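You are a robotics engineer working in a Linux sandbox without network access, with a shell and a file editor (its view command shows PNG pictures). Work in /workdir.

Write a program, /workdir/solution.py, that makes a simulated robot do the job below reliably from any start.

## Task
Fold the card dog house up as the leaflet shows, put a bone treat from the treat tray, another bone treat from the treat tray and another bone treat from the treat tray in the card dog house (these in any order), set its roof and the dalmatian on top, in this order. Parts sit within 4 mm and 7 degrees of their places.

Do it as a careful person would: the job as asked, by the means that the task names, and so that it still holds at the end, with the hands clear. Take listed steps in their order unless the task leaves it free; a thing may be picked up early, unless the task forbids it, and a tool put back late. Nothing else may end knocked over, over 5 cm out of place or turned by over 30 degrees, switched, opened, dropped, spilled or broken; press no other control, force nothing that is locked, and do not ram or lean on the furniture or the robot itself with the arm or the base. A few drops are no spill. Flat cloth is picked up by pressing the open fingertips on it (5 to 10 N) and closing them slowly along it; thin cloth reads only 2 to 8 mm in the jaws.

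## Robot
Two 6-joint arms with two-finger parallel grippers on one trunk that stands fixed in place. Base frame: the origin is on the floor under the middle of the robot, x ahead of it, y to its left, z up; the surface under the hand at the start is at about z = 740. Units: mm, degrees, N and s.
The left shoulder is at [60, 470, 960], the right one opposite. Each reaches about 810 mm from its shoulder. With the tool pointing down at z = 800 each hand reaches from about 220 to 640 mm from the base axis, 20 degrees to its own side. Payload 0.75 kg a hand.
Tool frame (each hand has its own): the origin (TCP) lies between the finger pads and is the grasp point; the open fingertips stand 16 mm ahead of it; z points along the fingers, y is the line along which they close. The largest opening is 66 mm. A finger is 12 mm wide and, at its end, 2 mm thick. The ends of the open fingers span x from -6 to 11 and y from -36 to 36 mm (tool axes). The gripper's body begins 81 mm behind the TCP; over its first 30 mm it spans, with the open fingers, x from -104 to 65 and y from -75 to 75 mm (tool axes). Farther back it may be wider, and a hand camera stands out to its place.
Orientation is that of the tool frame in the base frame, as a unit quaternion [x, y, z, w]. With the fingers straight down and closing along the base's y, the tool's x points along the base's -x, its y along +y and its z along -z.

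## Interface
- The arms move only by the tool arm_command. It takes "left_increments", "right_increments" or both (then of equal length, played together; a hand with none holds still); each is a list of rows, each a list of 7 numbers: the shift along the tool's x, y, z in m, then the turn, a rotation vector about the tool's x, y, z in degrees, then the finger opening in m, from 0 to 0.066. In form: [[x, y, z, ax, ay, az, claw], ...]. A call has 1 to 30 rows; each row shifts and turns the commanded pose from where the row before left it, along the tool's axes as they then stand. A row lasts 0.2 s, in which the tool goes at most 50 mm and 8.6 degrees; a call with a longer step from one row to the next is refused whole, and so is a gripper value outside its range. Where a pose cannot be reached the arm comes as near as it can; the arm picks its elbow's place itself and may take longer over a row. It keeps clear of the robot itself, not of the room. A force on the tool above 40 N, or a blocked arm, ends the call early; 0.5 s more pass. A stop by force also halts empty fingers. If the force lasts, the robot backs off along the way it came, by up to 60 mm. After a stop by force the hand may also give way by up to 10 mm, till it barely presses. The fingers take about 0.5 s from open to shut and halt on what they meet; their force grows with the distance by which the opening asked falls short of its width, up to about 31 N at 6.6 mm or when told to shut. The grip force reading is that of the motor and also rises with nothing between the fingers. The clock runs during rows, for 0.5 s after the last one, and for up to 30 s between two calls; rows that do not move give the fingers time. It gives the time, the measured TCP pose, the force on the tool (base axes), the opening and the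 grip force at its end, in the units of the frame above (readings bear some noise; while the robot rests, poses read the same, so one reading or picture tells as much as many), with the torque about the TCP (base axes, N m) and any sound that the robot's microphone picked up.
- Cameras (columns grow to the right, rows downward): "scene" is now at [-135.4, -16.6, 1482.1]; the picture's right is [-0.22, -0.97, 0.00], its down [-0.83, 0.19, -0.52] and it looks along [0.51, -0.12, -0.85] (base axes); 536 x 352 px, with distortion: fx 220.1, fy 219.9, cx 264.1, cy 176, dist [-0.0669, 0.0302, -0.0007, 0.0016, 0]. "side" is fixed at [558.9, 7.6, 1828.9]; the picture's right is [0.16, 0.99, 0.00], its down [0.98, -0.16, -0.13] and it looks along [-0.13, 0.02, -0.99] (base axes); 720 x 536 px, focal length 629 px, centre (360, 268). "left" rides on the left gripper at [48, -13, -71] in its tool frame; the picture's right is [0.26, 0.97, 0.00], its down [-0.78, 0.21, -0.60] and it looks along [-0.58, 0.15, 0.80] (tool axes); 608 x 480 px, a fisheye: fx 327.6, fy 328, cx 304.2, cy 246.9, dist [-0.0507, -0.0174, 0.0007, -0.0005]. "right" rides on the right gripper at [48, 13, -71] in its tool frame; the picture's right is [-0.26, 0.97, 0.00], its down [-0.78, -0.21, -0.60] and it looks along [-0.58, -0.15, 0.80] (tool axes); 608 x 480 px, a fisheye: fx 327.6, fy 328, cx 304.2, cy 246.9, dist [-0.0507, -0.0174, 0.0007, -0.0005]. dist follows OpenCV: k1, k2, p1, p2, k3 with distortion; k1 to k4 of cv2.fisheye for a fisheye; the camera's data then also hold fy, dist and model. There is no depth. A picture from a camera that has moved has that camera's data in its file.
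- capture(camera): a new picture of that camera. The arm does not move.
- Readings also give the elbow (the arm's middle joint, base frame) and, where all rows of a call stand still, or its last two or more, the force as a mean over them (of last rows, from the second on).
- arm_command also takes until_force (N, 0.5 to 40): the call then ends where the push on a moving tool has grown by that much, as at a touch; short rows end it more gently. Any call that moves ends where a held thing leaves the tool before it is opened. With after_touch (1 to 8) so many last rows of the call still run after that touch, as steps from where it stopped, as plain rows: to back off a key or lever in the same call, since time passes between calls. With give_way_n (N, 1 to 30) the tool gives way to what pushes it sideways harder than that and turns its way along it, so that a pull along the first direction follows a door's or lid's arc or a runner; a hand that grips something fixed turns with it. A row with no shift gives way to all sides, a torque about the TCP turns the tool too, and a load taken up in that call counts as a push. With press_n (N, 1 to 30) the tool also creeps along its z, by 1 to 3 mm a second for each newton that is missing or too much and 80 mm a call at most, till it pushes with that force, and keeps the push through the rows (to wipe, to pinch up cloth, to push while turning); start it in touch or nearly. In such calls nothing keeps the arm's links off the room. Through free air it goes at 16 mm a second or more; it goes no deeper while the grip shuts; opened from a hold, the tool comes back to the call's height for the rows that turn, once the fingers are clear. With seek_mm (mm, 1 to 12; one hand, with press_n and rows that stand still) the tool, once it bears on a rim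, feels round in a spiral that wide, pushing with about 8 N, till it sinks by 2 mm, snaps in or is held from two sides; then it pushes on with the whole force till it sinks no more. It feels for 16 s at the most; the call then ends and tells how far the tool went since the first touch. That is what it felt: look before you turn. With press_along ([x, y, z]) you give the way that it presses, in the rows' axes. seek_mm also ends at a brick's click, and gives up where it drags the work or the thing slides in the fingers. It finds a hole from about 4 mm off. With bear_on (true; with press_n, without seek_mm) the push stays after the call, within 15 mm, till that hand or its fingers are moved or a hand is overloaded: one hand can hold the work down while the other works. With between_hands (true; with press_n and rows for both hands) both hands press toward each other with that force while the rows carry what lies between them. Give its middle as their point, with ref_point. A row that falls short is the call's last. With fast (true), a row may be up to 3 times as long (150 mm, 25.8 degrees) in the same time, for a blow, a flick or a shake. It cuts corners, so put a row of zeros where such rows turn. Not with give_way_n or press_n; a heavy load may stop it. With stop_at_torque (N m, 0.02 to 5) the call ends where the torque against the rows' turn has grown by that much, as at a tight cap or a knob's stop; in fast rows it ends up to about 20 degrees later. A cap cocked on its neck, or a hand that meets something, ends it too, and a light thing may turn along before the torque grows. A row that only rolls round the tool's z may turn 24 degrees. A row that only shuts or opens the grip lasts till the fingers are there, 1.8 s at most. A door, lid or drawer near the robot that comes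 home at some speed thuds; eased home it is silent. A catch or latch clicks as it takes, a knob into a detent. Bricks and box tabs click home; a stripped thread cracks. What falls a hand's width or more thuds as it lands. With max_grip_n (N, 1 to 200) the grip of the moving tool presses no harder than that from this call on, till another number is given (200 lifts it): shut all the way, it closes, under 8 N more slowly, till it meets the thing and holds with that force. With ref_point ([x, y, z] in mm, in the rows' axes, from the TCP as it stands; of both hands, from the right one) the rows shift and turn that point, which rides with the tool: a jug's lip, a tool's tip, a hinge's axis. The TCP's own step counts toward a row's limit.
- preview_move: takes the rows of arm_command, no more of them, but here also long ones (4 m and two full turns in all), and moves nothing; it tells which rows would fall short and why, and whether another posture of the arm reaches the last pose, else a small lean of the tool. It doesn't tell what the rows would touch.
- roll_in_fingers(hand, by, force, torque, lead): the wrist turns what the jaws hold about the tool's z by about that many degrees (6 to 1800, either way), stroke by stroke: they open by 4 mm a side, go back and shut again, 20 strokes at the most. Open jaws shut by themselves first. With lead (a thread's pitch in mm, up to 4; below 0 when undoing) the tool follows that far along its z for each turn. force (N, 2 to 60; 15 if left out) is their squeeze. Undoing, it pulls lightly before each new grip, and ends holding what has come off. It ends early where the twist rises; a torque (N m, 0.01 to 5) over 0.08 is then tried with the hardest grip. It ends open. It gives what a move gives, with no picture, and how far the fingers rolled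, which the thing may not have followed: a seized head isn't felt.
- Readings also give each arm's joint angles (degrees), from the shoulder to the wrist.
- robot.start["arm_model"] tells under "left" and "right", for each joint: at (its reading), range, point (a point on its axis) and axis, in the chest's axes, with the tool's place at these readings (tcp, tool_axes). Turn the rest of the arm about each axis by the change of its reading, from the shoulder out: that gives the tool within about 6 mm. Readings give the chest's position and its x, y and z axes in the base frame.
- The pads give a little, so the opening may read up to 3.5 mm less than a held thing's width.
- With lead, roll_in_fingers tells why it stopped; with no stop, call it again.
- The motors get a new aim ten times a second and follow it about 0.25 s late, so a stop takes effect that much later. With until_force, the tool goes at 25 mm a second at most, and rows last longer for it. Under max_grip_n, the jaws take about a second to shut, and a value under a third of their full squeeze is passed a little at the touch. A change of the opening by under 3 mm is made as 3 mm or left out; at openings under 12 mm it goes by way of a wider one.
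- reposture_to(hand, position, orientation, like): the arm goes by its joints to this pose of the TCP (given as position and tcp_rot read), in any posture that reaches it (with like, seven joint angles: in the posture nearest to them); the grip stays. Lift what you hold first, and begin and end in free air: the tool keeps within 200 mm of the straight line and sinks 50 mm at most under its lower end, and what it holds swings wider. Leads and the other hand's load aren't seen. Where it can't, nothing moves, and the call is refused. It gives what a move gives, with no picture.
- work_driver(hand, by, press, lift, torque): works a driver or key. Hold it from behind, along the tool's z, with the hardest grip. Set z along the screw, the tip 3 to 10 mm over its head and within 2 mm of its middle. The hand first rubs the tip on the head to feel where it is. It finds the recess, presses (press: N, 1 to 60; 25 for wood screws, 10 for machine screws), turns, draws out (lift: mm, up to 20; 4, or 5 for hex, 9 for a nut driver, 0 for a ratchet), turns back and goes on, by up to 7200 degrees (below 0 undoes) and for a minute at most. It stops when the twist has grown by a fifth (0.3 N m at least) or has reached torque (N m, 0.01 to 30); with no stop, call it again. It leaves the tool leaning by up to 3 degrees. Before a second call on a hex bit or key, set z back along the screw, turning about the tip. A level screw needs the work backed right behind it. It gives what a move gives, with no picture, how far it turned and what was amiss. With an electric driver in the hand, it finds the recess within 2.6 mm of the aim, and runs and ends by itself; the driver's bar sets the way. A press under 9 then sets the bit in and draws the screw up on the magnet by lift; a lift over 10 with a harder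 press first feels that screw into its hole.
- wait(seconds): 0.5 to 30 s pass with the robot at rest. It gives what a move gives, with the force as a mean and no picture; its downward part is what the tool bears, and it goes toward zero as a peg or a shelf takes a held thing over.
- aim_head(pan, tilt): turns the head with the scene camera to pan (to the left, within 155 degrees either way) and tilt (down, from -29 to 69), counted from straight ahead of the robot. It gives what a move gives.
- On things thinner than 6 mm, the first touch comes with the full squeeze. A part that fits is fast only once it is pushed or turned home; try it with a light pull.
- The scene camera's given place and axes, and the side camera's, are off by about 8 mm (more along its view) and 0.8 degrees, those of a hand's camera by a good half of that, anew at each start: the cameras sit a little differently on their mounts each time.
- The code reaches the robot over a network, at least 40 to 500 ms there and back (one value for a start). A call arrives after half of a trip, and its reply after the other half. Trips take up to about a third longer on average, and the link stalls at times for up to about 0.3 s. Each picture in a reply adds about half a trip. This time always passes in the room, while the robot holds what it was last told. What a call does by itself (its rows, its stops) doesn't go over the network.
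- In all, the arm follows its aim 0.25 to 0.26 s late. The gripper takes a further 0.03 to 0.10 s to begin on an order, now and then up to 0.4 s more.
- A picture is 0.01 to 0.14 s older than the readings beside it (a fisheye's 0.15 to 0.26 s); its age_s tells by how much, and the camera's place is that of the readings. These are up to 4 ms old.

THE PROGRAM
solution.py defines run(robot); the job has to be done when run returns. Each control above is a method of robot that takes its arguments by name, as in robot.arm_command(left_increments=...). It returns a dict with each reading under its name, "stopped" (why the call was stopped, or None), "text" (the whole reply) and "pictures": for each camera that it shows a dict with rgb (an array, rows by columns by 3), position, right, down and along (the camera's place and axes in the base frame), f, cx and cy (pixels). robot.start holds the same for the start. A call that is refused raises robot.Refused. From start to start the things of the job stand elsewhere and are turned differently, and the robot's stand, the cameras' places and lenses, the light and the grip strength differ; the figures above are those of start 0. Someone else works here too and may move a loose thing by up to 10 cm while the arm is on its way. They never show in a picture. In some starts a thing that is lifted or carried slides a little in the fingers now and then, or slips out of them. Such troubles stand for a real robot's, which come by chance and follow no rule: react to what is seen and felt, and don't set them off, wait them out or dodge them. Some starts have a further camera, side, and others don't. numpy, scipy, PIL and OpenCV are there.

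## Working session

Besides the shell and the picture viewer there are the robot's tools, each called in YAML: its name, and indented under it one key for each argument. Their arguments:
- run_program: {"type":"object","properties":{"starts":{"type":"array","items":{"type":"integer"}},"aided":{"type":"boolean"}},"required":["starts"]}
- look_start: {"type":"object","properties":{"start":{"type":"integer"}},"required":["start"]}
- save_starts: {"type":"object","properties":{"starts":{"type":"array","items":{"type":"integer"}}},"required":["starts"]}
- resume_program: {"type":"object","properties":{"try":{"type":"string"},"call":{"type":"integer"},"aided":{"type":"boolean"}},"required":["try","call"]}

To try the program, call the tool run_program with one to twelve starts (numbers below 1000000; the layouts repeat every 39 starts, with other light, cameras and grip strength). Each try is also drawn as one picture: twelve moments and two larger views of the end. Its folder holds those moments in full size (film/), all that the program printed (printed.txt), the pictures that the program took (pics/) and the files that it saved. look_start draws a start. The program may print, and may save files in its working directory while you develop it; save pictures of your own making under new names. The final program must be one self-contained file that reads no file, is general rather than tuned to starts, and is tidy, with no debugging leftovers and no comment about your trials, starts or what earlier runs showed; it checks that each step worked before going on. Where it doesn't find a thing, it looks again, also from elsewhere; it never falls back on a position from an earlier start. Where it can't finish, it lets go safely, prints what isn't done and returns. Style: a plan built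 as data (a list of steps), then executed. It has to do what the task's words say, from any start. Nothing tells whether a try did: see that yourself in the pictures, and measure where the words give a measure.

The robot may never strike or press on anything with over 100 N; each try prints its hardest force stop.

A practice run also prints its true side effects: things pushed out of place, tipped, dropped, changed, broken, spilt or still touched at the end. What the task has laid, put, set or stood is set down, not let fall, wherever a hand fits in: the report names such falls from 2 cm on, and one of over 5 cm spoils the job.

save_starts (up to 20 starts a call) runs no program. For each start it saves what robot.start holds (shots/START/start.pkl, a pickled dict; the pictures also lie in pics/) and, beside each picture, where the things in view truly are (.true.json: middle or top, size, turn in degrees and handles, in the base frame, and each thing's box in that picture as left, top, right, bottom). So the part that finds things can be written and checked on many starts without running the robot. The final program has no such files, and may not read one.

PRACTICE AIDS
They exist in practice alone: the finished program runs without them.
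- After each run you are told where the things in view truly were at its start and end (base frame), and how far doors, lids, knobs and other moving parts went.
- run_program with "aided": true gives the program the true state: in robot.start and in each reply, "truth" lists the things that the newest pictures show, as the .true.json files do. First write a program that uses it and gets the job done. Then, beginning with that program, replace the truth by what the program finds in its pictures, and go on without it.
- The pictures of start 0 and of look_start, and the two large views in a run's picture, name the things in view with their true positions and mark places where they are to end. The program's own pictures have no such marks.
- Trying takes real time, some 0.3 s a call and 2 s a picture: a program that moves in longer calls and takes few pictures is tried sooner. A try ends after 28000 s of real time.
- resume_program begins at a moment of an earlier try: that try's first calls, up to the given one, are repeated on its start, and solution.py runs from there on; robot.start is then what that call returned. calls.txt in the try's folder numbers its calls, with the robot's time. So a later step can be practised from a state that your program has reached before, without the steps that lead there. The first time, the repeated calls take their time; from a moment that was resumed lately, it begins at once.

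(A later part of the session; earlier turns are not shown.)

run_program:
  starts: [72,74,80,81,82,83,84,85,86,87,88,89]

```text
start 72: the program ran to its end; ended at 1235 s after 638 calls; force stops 0; side effects: none; picture: runs/052_start72/film.png
truly, at the start (base frame, mm): card dog house middle [468.0, -48.0, 741.0], turned -80.0 degrees; bone treat middle [407.0, 277.0, 753.0], turned -44.0 degrees; card dog house inside top [472.0, -47.0, 742.0], turned -80.0 degrees; bone treat middle [448.0, 323.0, 753.0], turned -37.0 degrees; bone treat middle [489.0, 370.0, 753.0], turned -30.0 degrees; red dog house roof middle [507.0, -370.0, 792.0], turned -116.0 degrees; stamped dalmatian middle [346.0, -326.0, 804.0], turned -92.0 degrees; card dog house front gable middle [371.0, -64.0, 741.0], turned to -0.0 degrees (shut 90.0, open 0.0); card dog house right front ear middle [404.0, -153.0, 741.0], turned to 0.0 degrees (shut 90.0, open 0.0); card dog house right outer wall middle [484.0, -143.0, 741.0], turned to 0.0 degrees (shut 90.0, open 0.0); card dog house left inner wall middle [442.0, 103.0, 741.0], turned to -0.0 degrees (shut 90.0, open 0.0); card dog house left front ear middle [373.0, 30.0, 741.0], turned to -0.0 degrees (shut 90.0, open 0.0); card dog house right wall top middle [489.0, -171.0, 741.0], turned to -0.0 degrees (shut 90.0, open 0.0); card dog house left wall top middle [447.0, 76.0, 741.0], turned to -0.0 degrees (shut 90.0, open 0.0); card dog house right inner wall middle [493.0, -199.0, 741.0], turned to -0.0 degrees (shut 90.0, open 0.0); treat tray middle [448.0, 323.0, 746.0], turned -37.0 degrees
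truly, at the end (base frame, mm): card dog house middle [392.0, -27.0, 741.0], turned -1.0 degrees; bone treat middle [392.0, -22.0, 750.0], turned 90.0 degrees; card dog house inside top [392.0, -23.0, 742.0], turned -1.0 degrees; bone treat middle [361.0, -26.0, 750.0], turned 89.0 degrees; bone treat middle [425.0, -24.0, 750.0], turned 90.0 degrees; red dog house roof middle [392.0, -27.0, 825.0], turned 179.0 degrees; stamped dalmatian middle [392.0, -27.0, 897.0], turned -1.0 degrees; roof holder middle [424.0, -328.0, 754.0], turned -92.0 degrees; treat tray middle [448.0, 323.0, 746.0], turned -37.0 degrees; card dog house front gable middle [391.0, -84.0, 783.0], turned to 89.0 degrees (shut 90.0, open 0.0); card dog house left front ear middle [323.0, -58.0, 766.0], turned to 89.5 degrees (shut 90.0, open 0.0); card dog house left wall top middle [323.0, -26.0, 793.0], turned to 90.7 degrees (shut 90.0, open 0.0)
truly, parts that move: card dog house front gable turns from 90 (shut) to 0 (open) degrees: -0 at the start, -0 to 151.5 on the way, 89 at the end; card dog house right front ear turns from 90 (shut) to 0 (open) degrees: 0 at the start, -25.5 to 148.9 on the way, 89.5 at the end; card dog house right outer wall turns from 90 (shut) to 0 (open) degrees: 0 at the start, -0.2 to 90.4 on the way, 89.5 at the end; card dog house left inner wall turns from 90 (shut) to 0 (open) degrees: -0 at the start, -0 to 104 on the way, 89.7 at the end; card dog house left front ear turns from 90 (shut) to 0 (open) degrees: -0 at the start, -25.5 to 143.9 on the way, 89.5 at the end; card dog house right wall top turns from 90 (shut) to 0 (open) degrees: -0 at the start, -0 to 101.5 on the way, 90.6 at the end; card dog house left wall top turns from 90 (shut) to 0 (open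) degrees: -0 at the start, -0 to 100.6 on the way, 90.7 at the end; card dog house right inner wall turns from 90 (shut) to 0 (open) degrees: -0 at the start, -0 to 99.2 on the way, 89.4 at the end
All steps are done.

start 74: the program ran to its end; ended at 1125 s after 589 calls; force stops 0; side effects: none; picture: runs/052_start74/film.png
truly, at the start (base frame, mm): card dog house middle [360.0, 113.0, 741.0], turned -121.0 degrees; bone treat middle [314.0, 434.0, 753.0], turned 7.0 degrees; card dog house inside top [363.0, 111.0, 742.0], turned -121.0 degrees; bone treat middle [310.0, 372.0, 753.0], turned 0.0 degrees; bone treat middle [306.0, 310.0, 753.0], turned -7.0 degrees; red dog house roof middle [362.0, -205.0, 792.0], turned -84.0 degrees; stamped dalmatian middle [288.0, -323.0, 804.0], turned -60.0 degrees; treat tray middle [310.0, 372.0, 746.0], turned 0.0 degrees; card dog house right back ear middle [381.0, -8.0, 741.0], turned to 0.0 degrees (shut 90.0, open 0.0); card dog house right inner wall middle [281.0, -18.0, 741.0], turned to -0.0 degrees (shut 90.0, open 0.0); card dog house right wall top middle [295.0, 6.0, 741.0], turned to -0.0 degrees (shut 90.0, open 0.0); card dog house right outer wall middle [310.0, 30.0, 741.0], turned to 0.0 degrees (shut 90.0, open 0.0); card dog house left front ear middle [339.0, 234.0, 741.0], turned to -0.0 degrees (shut 90.0, open 0.0); card dog house left inner wall middle [439.0, 245.0, 741.0], turned to -0.0 degrees (shut 90.0, open 0.0); card dog house left wall top middle [424.0, 221.0, 741.0], turned to -0.0 degrees (shut 90.0, open 0.0); card dog house left outer wall middle [410.0, 197.0, 741.0], turned to 0.0 degrees (shut 90.0, open 0.0)
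truly, at the end (base frame, mm): card dog house middle [374.0, -9.0, 741.0], turned -2.0 degrees; bone treat middle [376.0, -10.0, 750.0], turned 88.0 degrees; card dog house inside top [374.0, -5.0, 742.0], turned -2.0 degrees; bone treat middle [340.0, -5.0, 750.0], turned 89.0 degrees; bone treat middle [409.0, -12.0, 750.0], turned 89.0 degrees; red dog house roof middle [374.0, -9.0, 825.0], turned -2.0 degrees; stamped dalmatian middle [374.0, -9.0, 897.0], turned -2.0 degrees; treat tray middle [310.0, 372.0, 746.0], turned 0.0 degrees; roof holder middle [355.0, -283.0, 754.0], turned -60.0 degrees; card dog house front gable middle [372.0, -65.0, 783.0], turned to 88.9 degrees (shut 90.0, open 0.0); card dog house back gable middle [376.0, 47.0, 783.0], turned to 90.5 degrees (shut 90.0, open 0.0); card dog house left front ear middle [304.0, -38.0, 766.0], turned to 89.5 degrees (shut 90.0, open 0.0); card dog house left back ear middle [307.0, 25.0, 765.0], turned to 89.5 degrees (shut 90.0, open 0.0)
truly, parts that move: card dog house right back ear turns from 90 (shut) to 0 (open) degrees: 0 at the start, -27.6 to 137.7 on the way, 89.5 at the end; card dog house right inner wall turns from 90 (shut) to 0 (open) degrees: -0 at the start, -0.1 to 96.8 on the way, 91.5 at the end; card dog house right wall top turns from 90 (shut) to 0 (open) degrees: -0 at the start, -0 to 99.9 on the way, 88.4 at the end; card dog house right outer wall turns from 90 (shut) to 0 (open) degrees: 0 at the start, -0.4 to 90.4 on the way, 89.5 at the end; card dog house left front ear turns from 90 (shut) to 0 (open) degrees: -0 at the start, -28 to 139 on the way, 89.5 at the end; card dog house left inner wall turns from 90 (shut) to 0 (open) degrees: -0 at the start, -0.1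 to 104.6 on the way, 90.2 at the end; card dog house left wall top turns from 90 (shut) to 0 (open) degrees: -0 at the start, -0 to 100.3 on the way, 90.2 at the end; card dog house left outer wall turns from 90 (shut) to 0 (open) degrees: 0 at the start, -0.5 to 90.5 on the way, 89.5 at the end
All steps are done.

start 80: the program ran to its end; ended at 1163 s after 616 calls; force stops 0; side effects: none; picture: runs/052_start80/film.png
truly, at the start (base frame, mm): card dog house middle [391.0, -10.0, 741.0], turned -81.0 degrees; bone treat middle [459.0, 278.0, 753.0], turned -148.0 degrees; card dog house inside top [395.0, -10.0, 742.0], turned -81.0 degrees; bone treat middle [414.0, 394.0, 753.0], turned -162.0 degrees; bone treat middle [437.0, 336.0, 753.0], turned -155.0 degrees; red dog house roof middle [429.0, -374.0, 792.0], turned 140.0 degrees; stamped dalmatian middle [276.0, -348.0, 804.0], turned -93.0 degrees; card dog house right wall top middle [411.0, -134.0, 741.0], turned to -0.0 degrees (shut 90.0, open 0.0); card dog house right outer wall middle [407.0, -106.0, 741.0], turned to 0.0 degrees (shut 90.0, open 0.0); card dog house right inner wall middle [416.0, -161.0, 741.0], turned to -0.0 degrees (shut 90.0, open 0.0); card dog house right front ear middle [327.0, -115.0, 741.0], turned to 0.0 degrees (shut 90.0, open 0.0); card dog house right back ear middle [486.0, -89.0, 741.0], turned to 0.0 degrees (shut 90.0, open 0.0); card dog house left inner wall middle [367.0, 141.0, 741.0], turned to -0.0 degrees (shut 90.0, open 0.0); card dog house left wall top middle [371.0, 113.0, 741.0], turned to -0.0 degrees (shut 90.0, open 0.0); card dog house left outer wall middle [376.0, 85.0, 741.0], turned to 0.0 degrees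 (shut 90.0, open 0.0); card dog house front gable middle [295.0, -26.0, 741.0], turned to -0.0 degrees (shut 90.0, open 0.0)
truly, at the end (base frame, mm): card dog house middle [371.0, -27.0, 741.0], turned 179.0 degrees; bone treat middle [369.0, -25.0, 750.0], turned -91.0 degrees; card dog house inside top [371.0, -31.0, 742.0], turned 179.0 degrees; bone treat middle [338.0, -24.0, 750.0], turned -91.0 degrees; bone treat middle [405.0, -27.0, 750.0], turned -90.0 degrees; red dog house roof middle [371.0, -28.0, 825.0], turned 179.0 degrees; stamped dalmatian middle [371.0, -28.0, 897.0], turned 178.0 degrees; roof holder middle [354.0, -351.0, 754.0], turned -93.0 degrees; treat tray middle [437.0, 336.0, 746.0], turned -155.0 degrees; card dog house back gable middle [370.0, -83.0, 783.0], turned to 89.4 degrees (shut 90.0, open 0.0); card dog house right back ear middle [301.0, -57.0, 766.0], turned to 89.5 degrees (shut 90.0, open 0.0); card dog house right wall top middle [302.0, -25.0, 793.0], turned to 88.5 degrees (shut 90.0, open 0.0); card dog house front gable middle [372.0, 30.0, 783.0], turned to 89.4 degrees (shut 90.0, open 0.0)
truly, parts that move: card dog house right wall top turns from 90 (shut) to 0 (open) degrees: -0 at the start, -0 to 103.6 on the way, 88.5 at the end; card dog house right outer wall turns from 90 (shut) to 0 (open) degrees: 0 at the start, -0.1 to 90.5 on the way, 89.5 at the end; card dog house right inner wall turns from 90 (shut) to 0 (open) degrees: -0 at the start, -0.1 to 104.3 on the way, 91.5 at the end; card dog house right front ear turns from 90 (shut) to 0 (open) degrees: 0 at the start, -23.6 to 149.2 on the way, 89.5 at the end; card dog house right back ear turns from 90 (shut) to 0 (open) degrees: 0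 at the start, -25.1 to 139.5 on the way, 89.5 at the end; card dog house left inner wall turns from 90 (shut) to 0 (open) degrees: -0 at the start, -0 to 104.8 on the way, 89.2 at the end; card dog house left wall top turns from 90 (shut) to 0 (open) degrees: -0 at the start, -0 to 100.5 on the way, 91.2 at the end; card dog house left outer wall turns from 90 (shut) to 0 (open) degrees: 0 at the start, -0.2 to 90.4 on the way, 89.5 at the end
All steps are done.

start 81: the program ran to its end; ended at 1234 s after 602 calls; force stops 0; side effects: none; picture: runs/052_start81/film.png
truly, at the start (base frame, mm): card dog house middle [400.0, -55.0, 741.0], turned -105.0 degrees; bone treat middle [362.0, 295.0, 753.0], turned 130.0 degrees; card dog house inside top [404.0, -56.0, 742.0], turned -105.0 degrees; bone treat middle [417.0, 325.0, 753.0], turned 123.0 degrees; bone treat middle [471.0, 355.0, 753.0], turned 116.0 degrees; red dog house roof middle [448.0, -415.0, 792.0], turned -133.0 degrees; stamped dalmatian middle [323.0, -319.0, 804.0], turned -115.0 degrees; card dog house left front ear middle [347.0, 56.0, 741.0], turned to -0.0 degrees (shut 90.0, open 0.0); card dog house left inner wall middle [440.0, 93.0, 741.0], turned to -0.0 degrees (shut 90.0, open 0.0); card dog house left wall top middle [433.0, 66.0, 741.0], turned to -0.0 degrees (shut 90.0, open 0.0); card dog house left outer wall middle [426.0, 39.0, 741.0], turned to 0.0 degrees (shut 90.0, open 0.0); card dog house front gable middle [306.0, -29.0, 741.0], turned to -0.0 degrees (shut 90.0, open 0.0); card dog house right front ear middle [298.0, -123.0, 741.0], turned to 0.0 degrees (shut 90.0, open 0.0); treat tray middle [417.0, 325.0, 746.0], turned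 123.0 degrees; card dog house right outer wall middle [374.0, -148.0, 741.0], turned to 0.0 degrees (shut 90.0, open 0.0); card dog house left back ear middle [502.0, 13.0, 741.0], turned to 0.0 degrees (shut 90.0, open 0.0)
truly, at the end (base frame, mm): card dog house middle [374.0, -11.0, 741.0], turned 0.0 degrees; bone treat middle [373.0, -6.0, 750.0], turned -87.0 degrees; card dog house inside top [374.0, -7.0, 742.0], turned 0.0 degrees; bone treat middle [345.0, -10.0, 750.0], turned -89.0 degrees; bone treat middle [409.0, -9.0, 750.0], turned -90.0 degrees; red dog house roof middle [374.0, -10.0, 825.0], turned -180.0 degrees; stamped dalmatian middle [374.0, -10.0, 897.0], turned 0.0 degrees; roof holder middle [393.0, -353.0, 754.0], turned -115.0 degrees; treat tray middle [417.0, 325.0, 746.0], turned 123.0 degrees; card dog house front gable middle [375.0, -67.0, 783.0], turned to 89.7 degrees (shut 90.0, open 0.0); card dog house left front ear middle [306.0, -43.0, 766.0], turned to 89.5 degrees (shut 90.0, open 0.0); card dog house back gable middle [374.0, 46.0, 783.0], turned to 89.5 degrees (shut 90.0, open 0.0); card dog house left wall top middle [306.0, -11.0, 793.0], turned to 89.0 degrees (shut 90.0, open 0.0)
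truly, parts that move: card dog house left front ear turns from 90 (shut) to 0 (open) degrees: -0 at the start, -24.7 to 142.2 on the way, 89.5 at the end; card dog house left inner wall turns from 90 (shut) to 0 (open) degrees: -0 at the start, -0 to 98.7 on the way, 91.3 at the end; card dog house left wall top turns from 90 (shut) to 0 (open) degrees: -0 at the start, -0 to 100.8 on the way, 89 at the end; card dog house left outer wall turns from 90 (shut) to 0 (open) degrees: 0 at the start, -0.1 to 90.4 on the way, 89.5 at the end; card dog house front gable turns from 90 (shut) to 0 (open) degrees: -0 at the start, -0 to 151.2 on the way, 89.7 at the end; card dog house right front ear turns from 90 (shut) to 0 (open) degrees: 0 at the start, -24.7 to 149.7 on the way, 89.5 at the end; card dog house right outer wall turns from 90 (shut) to 0 (open) degrees: 0 at the start, -0.2 to 90.5 on the way, 89.5 at the end; card dog house left back ear turns from 90 (shut) to 0 (open) degrees: 0 at the start, -25.6 to 147.3 on the way, 89.5 at the end
All steps are done.

start 82: the program ran to its end; ended at 1280 s after 628 calls; force stops 0; side effects: none; picture: runs/052_start82/film.png
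truly, at the start (base frame, mm): card dog house middle [423.0, 74.0, 741.0], turned 125.0 degrees; bone treat middle [413.0, 415.0, 753.0], turned -137.0 degrees; card dog house inside top [419.0, 72.0, 742.0], turned 125.0 degrees; bone treat middle [373.0, 463.0, 753.0], turned -144.0 degrees; bone treat middle [452.0, 367.0, 753.0], turned -130.0 degrees; red dog house roof middle [516.0, -292.0, 795.0], turned -137.0 degrees; stamped dalmatian middle [392.0, -310.0, 804.0], turned -76.0 degrees; card dog house right front ear middle [435.0, 196.0, 741.0], turned to 0.0 degrees (shut 90.0, open 0.0); treat tray middle [413.0, 415.0, 746.0], turned -137.0 degrees; card dog house right inner wall middle [335.0, 199.0, 741.0], turned to -0.0 degrees (shut 90.0, open 0.0); card dog house right wall top middle [351.0, 177.0, 741.0], turned to -0.0 degrees (shut 90.0, open 0.0); card dog house right outer wall middle [367.0, 153.0, 741.0], turned to 0.0 degrees (shut 90.0, open 0.0); card dog house front gable middle [503.0, 130.0, 741.0], turned to -0.0 degrees (shut 90.0, open 0.0); card dog house back gable middle [343.0, 18.0, 741.0], turned to -0.0 degrees (shut 90.0, open 0.0); card dog house left back ear middle [410.0, -48.0, 741.0], turned to 0.0 degrees (shut 90.0, open 0.0); card dog house right back ear middle [304.0, 104.0, 741.0], turned to 0.0 degrees (shut 90.0, open 0.0)
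truly, at the end (base frame, mm): card dog house middle [373.0, -14.0, 741.0], turned 0.0 degrees; bone treat middle [372.0, -11.0, 750.0], turned 90.0 degrees; bone treat middle [343.0, -14.0, 750.0], turned -91.0 degrees; bone treat middle [408.0, -13.0, 750.0], turned -90.0 degrees; red dog house roof middle [373.0, -15.0, 825.0], turned 180.0 degrees; stamped dalmatian middle [372.0, -15.0, 897.0], turned 0.0 degrees; treat tray middle [413.0, 415.0, 746.0], turned -137.0 degrees; roof holder middle [468.0, -291.0, 754.0], turned -76.0 degrees; card dog house front gable middle [372.0, -71.0, 783.0], turned to 88.6 degrees (shut 90.0, open 0.0); card dog house left front ear middle [304.0, -46.0, 766.0], turned to 89.5 degrees (shut 90.0, open 0.0); card dog house back gable middle [373.0, 43.0, 783.0], turned to 89.1 degrees (shut 90.0, open 0.0); card dog house left wall top middle [304.0, -14.0, 793.0], turned to 89.4 degrees (shut 90.0, open 0.0)
truly, parts that move: card dog house right front ear turns from 90 (shut) to 0 (open) degrees: 0 at the start, -27.5 to 151.7 on the way, 89.5 at the end; card dog house right inner wall turns from 90 (shut) to 0 (open) degrees: -0 at the start, -0.1 to 98.5 on the way, 90.7 at the end; card dog house right wall top turns from 90 (shut) to 0 (open) degrees: -0 at the start, -0 to 103.5 on the way, 89.3 at the end; card dog house right outer wall turns from 90 (shut) to 0 (open) degrees: 0 at the start, -0.1 to 90.5 on the way, 89.5 at the end; card dog house front gable turns from 90 (shut) to 0 (open) degrees: -0 at the start, -0 to 152.9 on the way, 88.6 at the end; card dog house back gable turns from 90 (shut) to 0 (open) degrees: -0 at the start, -0 to 152.3 on the way, 89.1 at the end; card dog house left back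 ear turns from 90 (shut) to 0 (open) degrees: 0 at the start, -27.6 to 150.7 on the way, 89.5 at the end; card dog house right back ear turns from 90 (shut) to 0 (open) degrees: 0 at the start, -27.6 to 137.6 on the way, 89.5 at the end
All steps are done.

start 83: the program ran to its end; ended at 1078 s after 631 calls; force stops 0; side effects: none; picture: runs/052_start83/film.png
truly, at the start (base frame, mm): card dog house middle [404.0, 29.0, 741.0], turned -48.0 degrees; bone treat middle [368.0, 393.0, 753.0], turned -13.0 degrees; card dog house inside top [407.0, 32.0, 742.0], turned -48.0 degrees; bone treat middle [342.0, 336.0, 753.0], turned -20.0 degrees; bone treat middle [317.0, 279.0, 753.0], turned -27.0 degrees; red dog house roof middle [442.0, -257.0, 792.0], turned 85.0 degrees; stamped dalmatian middle [315.0, -306.0, 804.0], turned -84.0 degrees; card dog house right front ear middle [408.0, -94.0, 741.0], turned to 0.0 degrees (shut 90.0, open 0.0); card dog house front gable middle [332.0, -37.0, 741.0], turned to -0.0 degrees (shut 90.0, open 0.0); card dog house right outer wall middle [470.0, -42.0, 741.0], turned to 0.0 degrees (shut 90.0, open 0.0); card dog house right wall top middle [489.0, -63.0, 741.0], turned to -0.0 degrees (shut 90.0, open 0.0); card dog house left front ear middle [282.0, 44.0, 741.0], turned to -0.0 degrees (shut 90.0, open 0.0); card dog house right inner wall middle [508.0, -84.0, 741.0], turned to -0.0 degrees (shut 90.0, open 0.0); roof holder middle [392.0, -297.0, 754.0], turned -84.0 degrees; treat tray middle [342.0, 336.0, 746.0], turned -20.0 degrees; card dog house left outer wall middle [339.0, 101.0, 741.0], turned to 0.0 degrees (shut 90.0, open 0.0)
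truly, at the end (base frame, mm): card dog house middle [374.0, -14.0, 741.0], turned 180.0 degrees; bone treat middle [374.0, -8.0, 750.0], turned 90.0 degrees; card dog house inside top [374.0, -18.0, 742.0], turned 180.0 degrees; bone treat middle [343.0, -16.0, 750.0], turned 89.0 degrees; bone treat middle [407.0, -11.0, 750.0], turned 89.0 degrees; red dog house roof middle [374.0, -14.0, 825.0], turned 0.0 degrees; stamped dalmatian middle [375.0, -14.0, 897.0], turned 180.0 degrees; treat tray middle [343.0, 339.0, 746.0], turned -19.0 degrees; roof holder middle [392.0, -297.0, 754.0], turned -84.0 degrees; card dog house back gable middle [374.0, -70.0, 783.0], turned to 89.0 degrees (shut 90.0, open 0.0); card dog house right back ear middle [306.0, -46.0, 766.0], turned to 89.5 degrees (shut 90.0, open 0.0); card dog house right wall top middle [306.0, -14.0, 793.0], turned to 90.1 degrees (shut 90.0, open 0.0); card dog house front gable middle [375.0, 43.0, 783.0], turned to 88.7 degrees (shut 90.0, open 0.0)
truly, parts that move: card dog house right front ear turns from 90 (shut) to 0 (open) degrees: 0 at the start, -26 to 150.2 on the way, 89.5 at the end; card dog house front gable turns from 90 (shut) to 0 (open) degrees: -0 at the start, -0 to 151.7 on the way, 88.7 at the end; card dog house right outer wall turns from 90 (shut) to 0 (open) degrees: 0 at the start, -1.8 to 90.4 on the way, 89.5 at the end; card dog house right wall top turns from 90 (shut) to 0 (open) degrees: -0 at the start, -0 to 100.1 on the way, 90.1 at the end; card dog house left front ear turns from 90 (shut) to 0 (open) degrees: -0 at the start, -26 to 141.7 on the way, 89.5 at the end; card dog house right inner wall turns from 90 (shut) to 0 (open) degrees: -0 at the start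, -0 to 99.4 on the way, 90.2 at the end; card dog house left outer wall turns from 90 (shut) to 0 (open) degrees: 0 at the start, -0.5 to 90.5 on the way, 89.5 at the end; card dog house left inner wall turns from 90 (shut) to 0 (open) degrees: -0 at the start, -0 to 104.8 on the way, 90.5 at the end
All steps are done.

start 84: the program ran to its end; ended at 1128 s after 617 calls; force stops 0; side effects: none; picture: runs/052_start84/film.png
truly, at the start (base frame, mm): card dog house middle [345.0, 31.0, 741.0], turned 165.0 degrees; bone treat middle [438.0, 262.0, 753.0], turned -100.0 degrees; card dog house inside top [344.0, 27.0, 742.0], turned 165.0 degrees; bone treat middle [322.0, 306.0, 753.0], turned -114.0 degrees; bone treat middle [380.0, 284.0, 753.0], turned -107.0 degrees; red dog house roof middle [438.0, -321.0, 792.0], turned -23.0 degrees; stamped dalmatian middle [289.0, -365.0, 804.0], turned -99.0 degrees; card dog house left back ear middle [413.0, -71.0, 741.0], turned to 0.0 degrees (shut 90.0, open 0.0); card dog house back gable middle [319.0, -63.0, 741.0], turned to -0.0 degrees (shut 90.0, open 0.0); card dog house left outer wall middle [439.0, 5.0, 741.0], turned to 0.0 degrees (shut 90.0, open 0.0); card dog house left wall top middle [466.0, -2.0, 741.0], turned to -0.0 degrees (shut 90.0, open 0.0); card dog house front gable middle [371.0, 125.0, 741.0], turned to -0.0 degrees (shut 90.0, open 0.0); card dog house right front ear middle [277.0, 134.0, 741.0], turned to 0.0 degrees (shut 90.0, open 0.0); card dog house left inner wall middle [493.0, -10.0, 741.0], turned to -0.0 degrees (shut 90.0, open 0.0); card dog house right back ear middle [234.0, -22.0, 741.0], turned to 0.0 degrees (shut 90.0, open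 0.0); card dog house right outer wall middle [252.0, 57.0, 741.0], turned to -0.0 degrees (shut 90.0, open 0.0)
truly, at the end (base frame, mm): card dog house middle [367.0, -1.0, 741.0], turned -1.0 degrees; bone treat middle [367.0, 1.0, 750.0], turned 88.0 degrees; card dog house inside top [367.0, 3.0, 742.0], turned -1.0 degrees; bone treat middle [333.0, 2.0, 750.0], turned 89.0 degrees; bone treat middle [399.0, -1.0, 750.0], turned 90.0 degrees; red dog house roof middle [367.0, 1.0, 825.0], turned -1.0 degrees; stamped dalmatian middle [367.0, 1.0, 897.0], turned -1.0 degrees; roof holder middle [365.0, -378.0, 754.0], turned -99.0 degrees; treat tray middle [380.0, 284.0, 746.0], turned -107.0 degrees; card dog house front gable middle [366.0, -58.0, 783.0], turned to 89.4 degrees (shut 90.0, open 0.0); card dog house back gable middle [369.0, 55.0, 783.0], turned to 89.2 degrees (shut 90.0, open 0.0); card dog house left front ear middle [298.0, -32.0, 766.0], turned to 89.5 degrees (shut 90.0, open 0.0); card dog house left back ear middle [300.0, 32.0, 766.0], turned to 89.5 degrees (shut 90.0, open 0.0)
truly, parts that move: card dog house left back ear turns from 90 (shut) to 0 (open) degrees: 0 at the start, -26.8 to 149 on the way, 89.5 at the end; card dog house back gable turns from 90 (shut) to 0 (open) degrees: -0 at the start, -0 to 151.9 on the way, 89.2 at the end; card dog house left outer wall turns from 90 (shut) to 0 (open) degrees: 0 at the start, -0.6 to 90.4 on the way, 89.5 at the end; card dog house left wall top turns from 90 (shut) to 0 (open) degrees: -0 at the start, -0 to 100.4 on the way, 88.2 at the end; card dog house front gable turns from 90 (shut) to 0 (open) degrees: -0 at the start, -0 to 153 on the way, 89.4 at the end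; card dog house right front ear turns from 90 (shut) to 0 (open) degrees: 0 at the start, -27.5 to 147.7 on the way, 89.5 at the end; card dog house left inner wall turns from 90 (shut) to 0 (open) degrees: -0 at the start, -0.1 to 105 on the way, 92.1 at the end; card dog house right back ear turns from 90 (shut) to 0 (open) degrees: 0 at the start, -26.8 to 143.3 on the way, 89.5 at the end
All steps are done.

start 85: the program ran to its end; ended at 1078 s after 601 calls; force stops 0; side effects: none; picture: runs/052_start85/film.png
truly, at the start (base frame, mm): card dog house middle [447.0, -9.0, 741.0], turned -66.0 degrees; bone treat middle [458.0, 251.0, 753.0], turned -12.0 degrees; card dog house inside top [451.0, -7.0, 742.0], turned -66.0 degrees; bone treat middle [477.0, 373.0, 753.0], turned 2.0 degrees; bone treat middle [467.0, 312.0, 753.0], turned -5.0 degrees; red dog house roof middle [492.0, -358.0, 792.0], turned -161.0 degrees; stamped dalmatian middle [311.0, -387.0, 804.0], turned -96.0 degrees; card dog house left inner wall middle [385.0, 131.0, 741.0], turned to -0.0 degrees (shut 90.0, open 0.0); card dog house left wall top middle [397.0, 106.0, 741.0], turned to -0.0 degrees (shut 90.0, open 0.0); card dog house right front ear middle [411.0, -126.0, 741.0], turned to 0.0 degrees (shut 90.0, open 0.0); card dog house left front ear middle [336.0, 44.0, 741.0], turned to -0.0 degrees (shut 90.0, open 0.0); card dog house front gable middle [358.0, -48.0, 741.0], turned to -0.0 degrees (shut 90.0, open 0.0); card dog house left outer wall middle [408.0, 80.0, 741.0], turned to 0.0 degrees (shut 90.0, open 0.0); card dog house left back ear middle [483.0, 109.0, 741.0], turned to 0.0 degrees (shut 90.0, open 0.0); card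 dog house right outer wall middle [486.0, -97.0, 741.0], turned to 0.0 degrees (shut 90.0, open 0.0); card dog house right wall top middle [497.0, -123.0, 741.0], turned to -0.0 degrees (shut 90.0, open 0.0)
truly, at the end (base frame, mm): card dog house middle [362.0, -10.0, 741.0], turned 179.0 degrees; bone treat middle [363.0, -10.0, 750.0], turned 90.0 degrees; card dog house inside top [362.0, -14.0, 742.0], turned 179.0 degrees; bone treat middle [329.0, -8.0, 750.0], turned 88.0 degrees; bone treat middle [394.0, -11.0, 750.0], turned 89.0 degrees; red dog house roof middle [362.0, -9.0, 825.0], turned 179.0 degrees; stamped dalmatian middle [362.0, -9.0, 897.0], turned 179.0 degrees; roof holder middle [388.0, -395.0, 754.0], turned -96.0 degrees; treat tray middle [467.0, 312.0, 746.0], turned -5.0 degrees; card dog house back gable middle [361.0, -66.0, 783.0], turned to 89.5 degrees (shut 90.0, open 0.0); card dog house right back ear middle [293.0, -40.0, 766.0], turned to 89.5 degrees (shut 90.0, open 0.0); card dog house front gable middle [363.0, 47.0, 783.0], turned to 89.3 degrees (shut 90.0, open 0.0); card dog house right wall top middle [293.0, -9.0, 793.0], turned to 91.0 degrees (shut 90.0, open 0.0)
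truly, parts that move: card dog house left inner wall turns from 90 (shut) to 0 (open) degrees: -0 at the start, -0.1 to 95 on the way, 90.7 at the end; card dog house left wall top turns from 90 (shut) to 0 (open) degrees: -0 at the start, -0 to 102.1 on the way, 89.2 at the end; card dog house right front ear turns from 90 (shut) to 0 (open) degrees: 0 at the start, -26.4 to 148.5 on the way, 89.5 at the end; card dog house left front ear turns from 90 (shut) to 0 (open) degrees: -0 at the start, -26.4 to 140.7 on the way, 89.5 at the end; card dog house front gable turns from 90 (shut) to 0 (open) degrees: -0 at the start, -0 to 151.8 on the way, 89.3 at the end; card dog house left outer wall turns from 90 (shut) to 0 (open) degrees: 0 at the start, -0.1 to 90.5 on the way, 89.5 at the end; card dog house left back ear turns from 90 (shut) to 0 (open) degrees: 0 at the start, -27.6 to 148.6 on the way, 89.5 at the end; card dog house right outer wall turns from 90 (shut) to 0 (open) degrees: 0 at the start, -0.1 to 90.5 on the way, 89.5 at the end
All steps are done.

start 86: the program ran to its end; ended at 1040 s after 611 calls; force stops 0; side effects: none; picture: runs/052_start86/film.png
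truly, at the start (base frame, mm): card dog house middle [439.0, -51.0, 741.0], turned -65.0 degrees; bone treat middle [425.0, 267.0, 753.0], turned -73.0 degrees; card dog house inside top [442.0, -49.0, 742.0], turned -65.0 degrees; bone treat middle [301.0, 253.0, 753.0], turned -87.0 degrees; bone treat middle [363.0, 260.0, 753.0], turned -80.0 degrees; red dog house roof middle [430.0, -391.0, 796.0], turned 115.0 degrees; stamped dalmatian middle [288.0, -403.0, 804.0], turned -80.0 degrees; card dog house left inner wall middle [374.0, 88.0, 741.0], turned to -0.0 degrees (shut 90.0, open 0.0); card dog house left wall top middle [386.0, 62.0, 741.0], turned to -0.0 degrees (shut 90.0, open 0.0); card dog house left outer wall middle [398.0, 37.0, 741.0], turned to 0.0 degrees (shut 90.0, open 0.0); treat tray middle [363.0, 260.0, 746.0], turned -80.0 degrees; card dog house left back ear middle [472.0, 67.0, 741.0], turned to 0.0 degrees (shut 90.0, open 0.0); card dog house left front ear middle [327.0, -1.0, 741.0], turned to -0.0 degrees (shut 90.0, open 0.0); card dog house back gable middle [527.0, -10.0, 741.0], turned to -0.0 degrees (shut 90.0, open 0.0); card dog house front gable middle [350.0, -93.0, 741.0], turned to -0.0 degrees (shut 90.0, open 0.0); card dog house right front ear middle [405.0, -169.0, 741.0], turned to 0.0 degrees (shut 90.0, open 0.0)
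truly, at the end (base frame, mm): card dog house middle [375.0, -28.0, 741.0], turned 2.0 degrees; bone treat middle [373.0, -24.0, 750.0], turned 93.0 degrees; bone treat middle [344.0, -28.0, 750.0], turned 92.0 degrees; bone treat middle [408.0, -22.0, 750.0], turned 92.0 degrees; red dog house roof middle [375.0, -29.0, 825.0], turned -178.0 degrees; stamped dalmatian middle [375.0, -29.0, 897.0], turned 2.0 degrees; roof holder middle [365.0, -390.0, 754.0], turned -80.0 degrees; treat tray middle [363.0, 260.0, 746.0], turned -80.0 degrees; card dog house front gable middle [377.0, -84.0, 783.0], turned to 89.7 degrees (shut 90.0, open 0.0); card dog house left front ear middle [308.0, -63.0, 766.0], turned to 89.5 degrees (shut 90.0, open 0.0); card dog house left wall top middle [306.0, -31.0, 793.0], turned to 90.6 degrees (shut 90.0, open 0.0); card dog house left outer wall middle [304.0, -31.0, 767.0], turned to 89.5 degrees (shut 90.0, open 0.0); card dog house left inner wall middle [309.0, -31.0, 767.0], turned to 89.4 degrees (shut 90.0, open 0.0)
truly, parts that move: card dog house left inner wall turns from 90 (shut) to 0 (open) degrees: -0 at the start, -0 to 93.8 on the way, 89.4 at the end; card dog house left wall top turns from 90 (shut) to 0 (open) degrees: -0 at the start, -0 to 103.2 on the way, 90.6 at the end; card dog house left outer wall turns from 90 (shut) to 0 (open) degrees: 0 at the start, -0.1 to 90.4 on the way, 89.5 at the end; card dog house left back ear turns from 90 (shut) to 0 (open) degrees: 0 at the start, -27.5 to 148.3 on the way, 89.5 at the end; card dog house left front ear turns from 90 (shut) to 0 (open) degrees: -0 at the start, -27.6 to 139.6 on the way, 89.5 at the end; card dog house back gable turns from 90 (shut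) to 0 (open) degrees: -0 at the start, -0 to 152.8 on the way, 89.5 at the end; card dog house front gable turns from 90 (shut) to 0 (open) degrees: -0 at the start, -0 to 152.2 on the way, 89.7 at the end; card dog house right front ear turns from 90 (shut) to 0 (open) degrees: 0 at the start, -27.6 to 144.3 on the way, 89.5 at the end
All steps are done.

start 87: the program ran to its end; ended at 1000 s after 577 calls; force stops 0; side effects: none; picture: runs/052_start87/film.png
truly, at the start (base frame, mm): card dog house middle [397.0, 18.0, 741.0], turned -54.0 degrees; bone treat middle [416.0, 363.0, 753.0], turned -105.0 degrees; card dog house inside top [400.0, 20.0, 742.0], turned -54.0 degrees; bone treat middle [360.0, 390.0, 753.0], turned -112.0 degrees; bone treat middle [304.0, 416.0, 753.0], turned -119.0 degrees; red dog house roof middle [492.0, -246.0, 792.0], turned 120.0 degrees; stamped dalmatian middle [334.0, -348.0, 804.0], turned -76.0 degrees; card dog house front gable middle [318.0, -40.0, 741.0], turned to -0.0 degrees (shut 90.0, open 0.0); card dog house left front ear middle [277.0, 45.0, 741.0], turned to -0.0 degrees (shut 90.0, open 0.0); card dog house left inner wall middle [306.0, 141.0, 741.0], turned to -0.0 degrees (shut 90.0, open 0.0); card dog house left back ear middle [406.0, 140.0, 741.0], turned to 0.0 degrees (shut 90.0, open 0.0); card dog house left wall top middle [322.0, 119.0, 741.0], turned to -0.0 degrees (shut 90.0, open 0.0); card dog house left outer wall middle [339.0, 96.0, 741.0], turned to 0.0 degrees (shut 90.0, open 0.0); card dog house right front ear middle [387.0, -105.0, 741.0], turned to 0.0 degrees (shut 90.0, open 0.0); treat tray middle [360.0, 390.0, 746.0], turned -112.0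 degrees; card dog house right outer wall middle [454.0, -60.0, 741.0], turned to 0.0 degrees (shut 90.0, open 0.0)
truly, at the end (base frame, mm): card dog house middle [358.0, -6.0, 741.0], turned 179.0 degrees; card dog house inside top [358.0, -10.0, 742.0], turned 179.0 degrees; bone treat middle [325.0, -6.0, 750.0], turned 88.0 degrees; bone treat middle [391.0, -4.0, 750.0], turned -90.0 degrees; red dog house roof middle [358.0, -5.0, 825.0], turned 179.0 degrees; stamped dalmatian middle [358.0, -5.0, 897.0], turned 179.0 degrees; treat tray middle [360.0, 390.0, 746.0], turned -112.0 degrees; roof holder middle [409.0, -330.0, 754.0], turned -76.0 degrees; card dog house back gable middle [357.0, -62.0, 783.0], turned to 89.8 degrees (shut 90.0, open 0.0); card dog house front gable middle [358.0, 50.0, 783.0], turned to 89.5 degrees (shut 90.0, open 0.0); card dog house right back ear middle [289.0, -37.0, 766.0], turned to 89.5 degrees (shut 90.0, open 0.0); card dog house right front ear middle [289.0, 26.0, 766.0], turned to 89.5 degrees (shut 90.0, open 0.0)
truly, parts that move: card dog house front gable turns from 90 (shut) to 0 (open) degrees: -0 at the start, -0 to 152.2 on the way, 89.5 at the end; card dog house left front ear turns from 90 (shut) to 0 (open) degrees: -0 at the start, -27.6 to 140.5 on the way, 89.5 at the end; card dog house left inner wall turns from 90 (shut) to 0 (open) degrees: -0 at the start, -0.1 to 105.1 on the way, 92.3 at the end; card dog house left back ear turns from 90 (shut) to 0 (open) degrees: 0 at the start, -27.6 to 147.1 on the way, 89.5 at the end; card dog house left wall top turns from 90 (shut) to 0 (open) degrees: -0 at the start, -0 to 100.5 on the way, 87.8 at the end; card dog house left outer wall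 turns from 90 (shut) to 0 (open) degrees: 0 at the start, -0.2 to 90.4 on the way, 89.5 at the end; card dog house right front ear turns from 90 (shut) to 0 (open) degrees: 0 at the start, -27.6 to 147.3 on the way, 89.5 at the end; card dog house right outer wall turns from 90 (shut) to 0 (open) degrees: 0 at the start, -0.3 to 90.5 on the way, 89.5 at the end
All steps are done.

start 88: the program ran to its end; ended at 1124 s after 641 calls; force stops 0; side effects: none; picture: runs/052_start88/film.png
truly, at the start (base frame, mm): card dog house middle [449.0, 29.0, 741.0], turned -60.0 degrees; bone treat middle [518.0, 279.0, 753.0], turned -11.0 degrees; card dog house inside top [453.0, 31.0, 742.0], turned -60.0 degrees; bone treat middle [533.0, 339.0, 753.0], turned -4.0 degrees; bone treat middle [503.0, 219.0, 753.0], turned -18.0 degrees; red dog house roof middle [527.0, -285.0, 792.0], turned 2.0 degrees; stamped dalmatian middle [331.0, -338.0, 804.0], turned -96.0 degrees; card dog house left inner wall middle [373.0, 162.0, 741.0], turned to -0.0 degrees (shut 90.0, open 0.0); card dog house left wall top middle [387.0, 137.0, 741.0], turned to -0.0 degrees (shut 90.0, open 0.0); card dog house left outer wall middle [401.0, 113.0, 741.0], turned to 0.0 degrees (shut 90.0, open 0.0); card dog house left back ear middle [473.0, 149.0, 741.0], turned to 0.0 degrees (shut 90.0, open 0.0); card dog house left front ear middle [333.0, 69.0, 741.0], turned to -0.0 degrees (shut 90.0, open 0.0); treat tray middle [518.0, 279.0, 746.0], turned -11.0 degrees; card dog house back gable middle [534.0, 77.0, 741.0], turned to -0.0 degrees (shut 90.0, open 0.0); card dog house right front ear middle [426.0, -92.0, 741.0], turned to 0.0 degrees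 (shut 90.0, open 0.0); card dog house front gable middle [365.0, -20.0, 741.0], turned to -0.0 degrees (shut 90.0, open 0.0)
truly, at the end (base frame, mm): card dog house middle [360.0, -12.0, 741.0], turned -179.0 degrees; bone treat middle [360.0, -11.0, 750.0], turned 89.0 degrees; card dog house inside top [360.0, -16.0, 742.0], turned -179.0 degrees; bone treat middle [329.0, -14.0, 750.0], turned 90.0 degrees; bone treat middle [395.0, -9.0, 750.0], turned 91.0 degrees; red dog house roof middle [360.0, -11.0, 825.0], turned 1.0 degrees; stamped dalmatian middle [360.0, -11.0, 897.0], turned -179.0 degrees; roof holder middle [409.0, -347.0, 754.0], turned -96.0 degrees; treat tray middle [518.0, 279.0, 746.0], turned -11.0 degrees; card dog house back gable middle [361.0, -68.0, 783.0], turned to 89.0 degrees (shut 90.0, open 0.0); card dog house right back ear middle [292.0, -45.0, 766.0], turned to 89.5 degrees (shut 90.0, open 0.0); card dog house front gable middle [359.0, 45.0, 783.0], turned to 88.8 degrees (shut 90.0, open 0.0); card dog house right wall top middle [291.0, -13.0, 793.0], turned to 89.4 degrees (shut 90.0, open 0.0)
truly, parts that move: card dog house left inner wall turns from 90 (shut) to 0 (open) degrees: -0 at the start, -0.1 to 97.5 on the way, 90.6 at the end; card dog house left wall top turns from 90 (shut) to 0 (open) degrees: -0 at the start, -0 to 100.3 on the way, 89.3 at the end; card dog house left outer wall turns from 90 (shut) to 0 (open) degrees: 0 at the start, -0.1 to 90.4 on the way, 89.5 at the end; card dog house left back ear turns from 90 (shut) to 0 (open) degrees: 0 at the start, -24.8 to 150.6 on the way, 89.5 at the end; card dog house left front ear turns from 90 (shut) to 0 (open) degrees: -0 at the start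, -27.6 to 143.4 on the way, 89.5 at the end; card dog house back gable turns from 90 (shut) to 0 (open) degrees: -0 at the start, -0 to 151.3 on the way, 89 at the end; card dog house right front ear turns from 90 (shut) to 0 (open) degrees: 0 at the start, -27.6 to 152.4 on the way, 89.5 at the end; card dog house front gable turns from 90 (shut) to 0 (open) degrees: -0 at the start, -0 to 152.3 on the way, 88.8 at the end
All steps are done.

start 89: the program ran to its end; ended at 1003 s after 566 calls; force stops 0; side effects: none; picture: runs/052_start89/film.png
truly, at the start (base frame, mm): card dog house middle [457.0, -97.0, 741.0], turned -87.0 degrees; bone treat middle [435.0, 229.0, 753.0], turned 174.0 degrees; card dog house inside top [461.0, -97.0, 742.0], turned -87.0 degrees; bone treat middle [453.0, 289.0, 753.0], turned 167.0 degrees; bone treat middle [471.0, 348.0, 753.0], turned 160.0 degrees; red dog house roof middle [501.0, -333.0, 792.0], turned -81.0 degrees; stamped dalmatian middle [302.0, -422.0, 804.0], turned -92.0 degrees; card dog house left inner wall middle [450.0, 56.0, 741.0], turned to -0.0 degrees (shut 90.0, open 0.0); card dog house left wall top middle [451.0, 28.0, 741.0], turned to -0.0 degrees (shut 90.0, open 0.0); card dog house left outer wall middle [453.0, 0.0, 741.0], turned to 0.0 degrees (shut 90.0, open 0.0); card dog house left front ear middle [373.0, -8.0, 741.0], turned to -0.0 degrees (shut 90.0, open 0.0); treat tray middle [453.0, 289.0, 746.0], turned 167.0 degrees; card dog house left back ear middle [533.0, -1.0, 741.0], turned to 0.0 degrees (shut 90.0, open 0.0); card dog house right front ear middle [382.0, -194.0, 741.0], turned to 0.0 degrees (shut 90.0, open 0.0); card dog house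 right outer wall middle [462.0, -194.0, 741.0], turned to -0.0 degrees (shut 90.0, open 0.0); card dog house front gable middle [360.0, -102.0, 741.0], turned to -0.0 degrees (shut 90.0, open 0.0)
truly, at the end (base frame, mm): card dog house middle [384.0, -24.0, 741.0], turned -1.0 degrees; bone treat middle [383.0, -20.0, 750.0], turned -90.0 degrees; card dog house inside top [384.0, -20.0, 742.0], turned -1.0 degrees; bone treat middle [417.0, -23.0, 750.0], turned -91.0 degrees; red dog house roof middle [384.0, -21.0, 825.0], turned -1.0 degrees; stamped dalmatian middle [384.0, -21.0, 897.0], turned 0.0 degrees; roof holder middle [380.0, -425.0, 754.0], turned -92.0 degrees; treat tray middle [453.0, 289.0, 746.0], turned 167.0 degrees; card dog house front gable middle [383.0, -81.0, 783.0], turned to 89.1 degrees (shut 90.0, open 0.0); card dog house left front ear middle [315.0, -55.0, 766.0], turned to 89.5 degrees (shut 90.0, open 0.0); card dog house left wall top middle [315.0, -23.0, 793.0], turned to 90.2 degrees (shut 90.0, open 0.0)
truly, parts that move: card dog house left inner wall turns from 90 (shut) to 0 (open) degrees: -0 at the start, -0.1 to 104.6 on the way, 90.2 at the end; card dog house left wall top turns from 90 (shut) to 0 (open) degrees: -0 at the start, -0 to 100.1 on the way, 90.2 at the end; card dog house left outer wall turns from 90 (shut) to 0 (open) degrees: 0 at the start, -0.7 to 90.4 on the way, 89.5 at the end; card dog house left front ear turns from 90 (shut) to 0 (open) degrees: -0 at the start, -21.6 to 143 on the way, 89.5 at the end; card dog house left back ear turns from 90 (shut) to 0 (open) degrees: 0 at the start, -20.3 to 149.3 on the way, 89.5 at the end; card dog house right front ear turns from 90 (shut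) to 0 (open) degrees: 0 at the start, -21.6 to 149.7 on the way, 89.5 at the end; card dog house right outer wall turns from 90 (shut) to 0 (open) degrees: -0 at the start, -0.2 to 90.4 on the way, 89.5 at the end; card dog house front gable turns from 90 (shut) to 0 (open) degrees: -0 at the start, -0 to 150.1 on the way, 89.1 at the end
All steps are done.
```

```bash
cd /workdir && for s in 72 74 80 81 82 83 84 85 86 87 88 89; do echo "== $s"; grep -E ">>|stopped|inside" runs/052_start$s/trace.txt | cut -c1-170 | tail -8 | grep -vE "inside (0|1)\.|All steps"; done; sed -n '/STEP 10/,$p' runs/052_start89/trace.txt | cut -c1-170
```

```text
== 72
   #417 stopped stopped in row 10 (left hand): the held thing left the tool; the commanded pose is now the measured one
  #517 inside 2.04 [32.  4.  5.] []
  #520 inside 2.03 [32.  4.  5.] []
  #547 inside 3.01 [0. 4. 5.] []
== 74
   #350 stopped stopped in row 10 (left hand): the held thing left the tool; the commanded pose is now the measured one
  #449 inside 2.12 [32.  4.  5.] []
  #452 inside 2.03 [32.  4.  5.] []
  #480 inside 3.08 [0. 4. 5.] []
== 80
   #369 stopped stopped in row 9 (left hand): the held thing left the tool; the commanded pose is now the measured one
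  #470 inside 2.11 [32.  4.  5.] []
  #473 inside 2.08 [32.  4.  5.] []
  #504 inside 3.11 [0. 4. 5.] []
== 81
   #395 stopped stopped in row 10 (left hand): the held thing left the tool; the commanded pose is now the measured one
  #484 inside 2.07 [32.  4.  5.] []
  #487 inside 2.10 [32.  4.  5.] []
  #515 inside 3.12 [0. 4. 5.] []
== 82
   #416 stopped stopped in row 8 (left hand): the held thing left the tool; the commanded pose is now the measured one
  #506 inside 2.08 [32.  4.  5.] []
  #509 inside 2.07 [32.  4.  5.] []
  #539 inside 3.14 [32.  4.  5.] []
== 83
   #408 stopped stopped in row 10 (left hand): the held thing left the tool; the commanded pose is now the measured one
  #497 inside 2.05 [32.  4.  5.] []
  #500 inside 2.04 [32.  4.  5.] []
  #529 inside 3.05 [0. 4. 5.] []
== 84
   #399 stopped stopped in row 8 (left hand): the held thing left the tool; the commanded pose is now the measured one
  #489 inside 2.04 [32.  4.  5.] []
  #492 inside 2.04 [32.  4.  5.] []
  #522 inside 3.03 [0. 4. 5.] []
== 85
   #375 stopped stopped in row 10 (left hand): the held thing left the tool; the commanded pose is now the measured one
  #477 inside 2.02 [32.  4.  5.] []
  #480 inside 2.02 [32.  4.  5.] []
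  #507 inside 2.98 [0. 4. 5.] []
== 86
   #358 stopped stopped in row 9 (left hand): the held thing left the tool; the commanded pose is now the measured one
  #463 inside 2.07 [32.  4.  5.] []
  #466 inside 2.06 [32.  4.  5.] []
  #496 inside 3.09 [0. 4. 5.] []
== 87
   #367 stopped stopped in row 9 (left hand): the held thing left the tool; the commanded pose is now the measured one
  #456 inside 2.02 [32.  4.  5.] []
  #459 inside 2.03 [32.  4.  5.] []
  #486 inside 3.07 [0. 4. 5.] []
== 88
   #388 stopped stopped in row 9 (left hand): the held thing left the tool; the commanded pose is now the measured one
  #492 inside 2.02 [32.  4.  5.] []
  #495 inside 2.02 [32.  4.  5.] []
  #524 inside 3.04 [0. 4. 5.] []
== 89
   #345 stopped stopped in row 8 (left hand): the held thing left the tool; the commanded pose is now the measured one
  #448 inside 2.06 [32.  4.  5.] []
  #451 inside 2.07 [32.  4.  5.] []
  #480 inside 3.06 [0. 4. 5.] []
STEP 10 put the third treat in True calls 480 clock None real 40
MARK s11 480
  #486 spot r roof True q0.92 rel [ 119.6 -309.    68.7] [ -4.7  -2.7 -80.1]
  #490 spot r roof True q0.83 rel [ 119.2 -309.    69. ] [ -4.5  -2.9 -80. ]
  #493 spot r roof True q0.82 rel [ 118.9 -308.9   68.9] [ -4.4  -2.9 -80. ]
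  #499 took right 2.2
  #508 spot r roof True q0.80 rel [  0.6   1.5 163. ] [-0.4 -0.3  0.4]
  #509 spot l roof True q0.85 rel [ -0.6   3.3 161.2] [-0.3 -0.5  0.4]
  #512 spot r roof True q0.78 rel [  1.4  -2.  125.2] [ 0.  -0.1 -0.3]
  #513 spot l roof True q0.85 rel [  0.5  -1.9 124. ] [ 0.1 -0.2 -0.2]
  #517 spot l roof True q0.85 rel [  1.6   1.2 102.9] [-0.1 -0.   0. ]
  #521 spot r roof True q0.84 rel [  2.6   1.2 103.1] [0.4 0.1 0.3]
  #522 spot l roof True q0.85 rel [  2.5   1.6 102.8] [ 0.5 -0.   0.3]
STEP 11 set the roof on True calls 522 clock None real 60
MARK s12 522
  #532 spot r dog True q1.00 rel [ -75.  -399.6   62.2] [ -0.4  -0.2 -91.6]
  #537 took right 1.5
  #544 spot r roof True q0.79 rel [  2.6   1.3 103.4] [0.4 0.3 0.2]
  #545 spot l roof True q0.90 rel [  2.3   1.2 104.1] [0.7 0.2 0.7]
  #545 spot l dog True q0.79 rel [  3.1   3.7 199.4] [ 1.  -0.   0.4]
  #548 spot r roof True q0.81 rel [  2.6   1.1 104. ] [0.5 0.3 0.3]
  #549 spot l roof True q0.90 rel [  2.2   1.5 104.1] [0.8 0.2 0.6]
  #549 spot l dog True q0.79 rel [  2.7   0.7 187.2] [ 0.9 -0.3  0.6]
  #559 spot l roof True q0.78 rel [  3.5   2.2 104.1] [0.7 0.4 0.6]
  #559 spot l dog True q0.79 rel [  4.2   2.5 156.1] [1.1 0.  0.8]
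  #559 lowered (0, 0) True [-0.1  0.9  0.6] lag [-1.2  1.8  2.3]
  #563 spot l roof True q0.79 rel [  2.9   2.5 104. ] [0.8 0.3 0.5]
  #563 spot l dog True q1.00 rel [  3.1   3.3 156.4] [ 0.6 -0.3  0.6]
STEP 12 set the dalmatian on top True calls 563 clock None real 78
>> All steps are done.
MARK end 566
```

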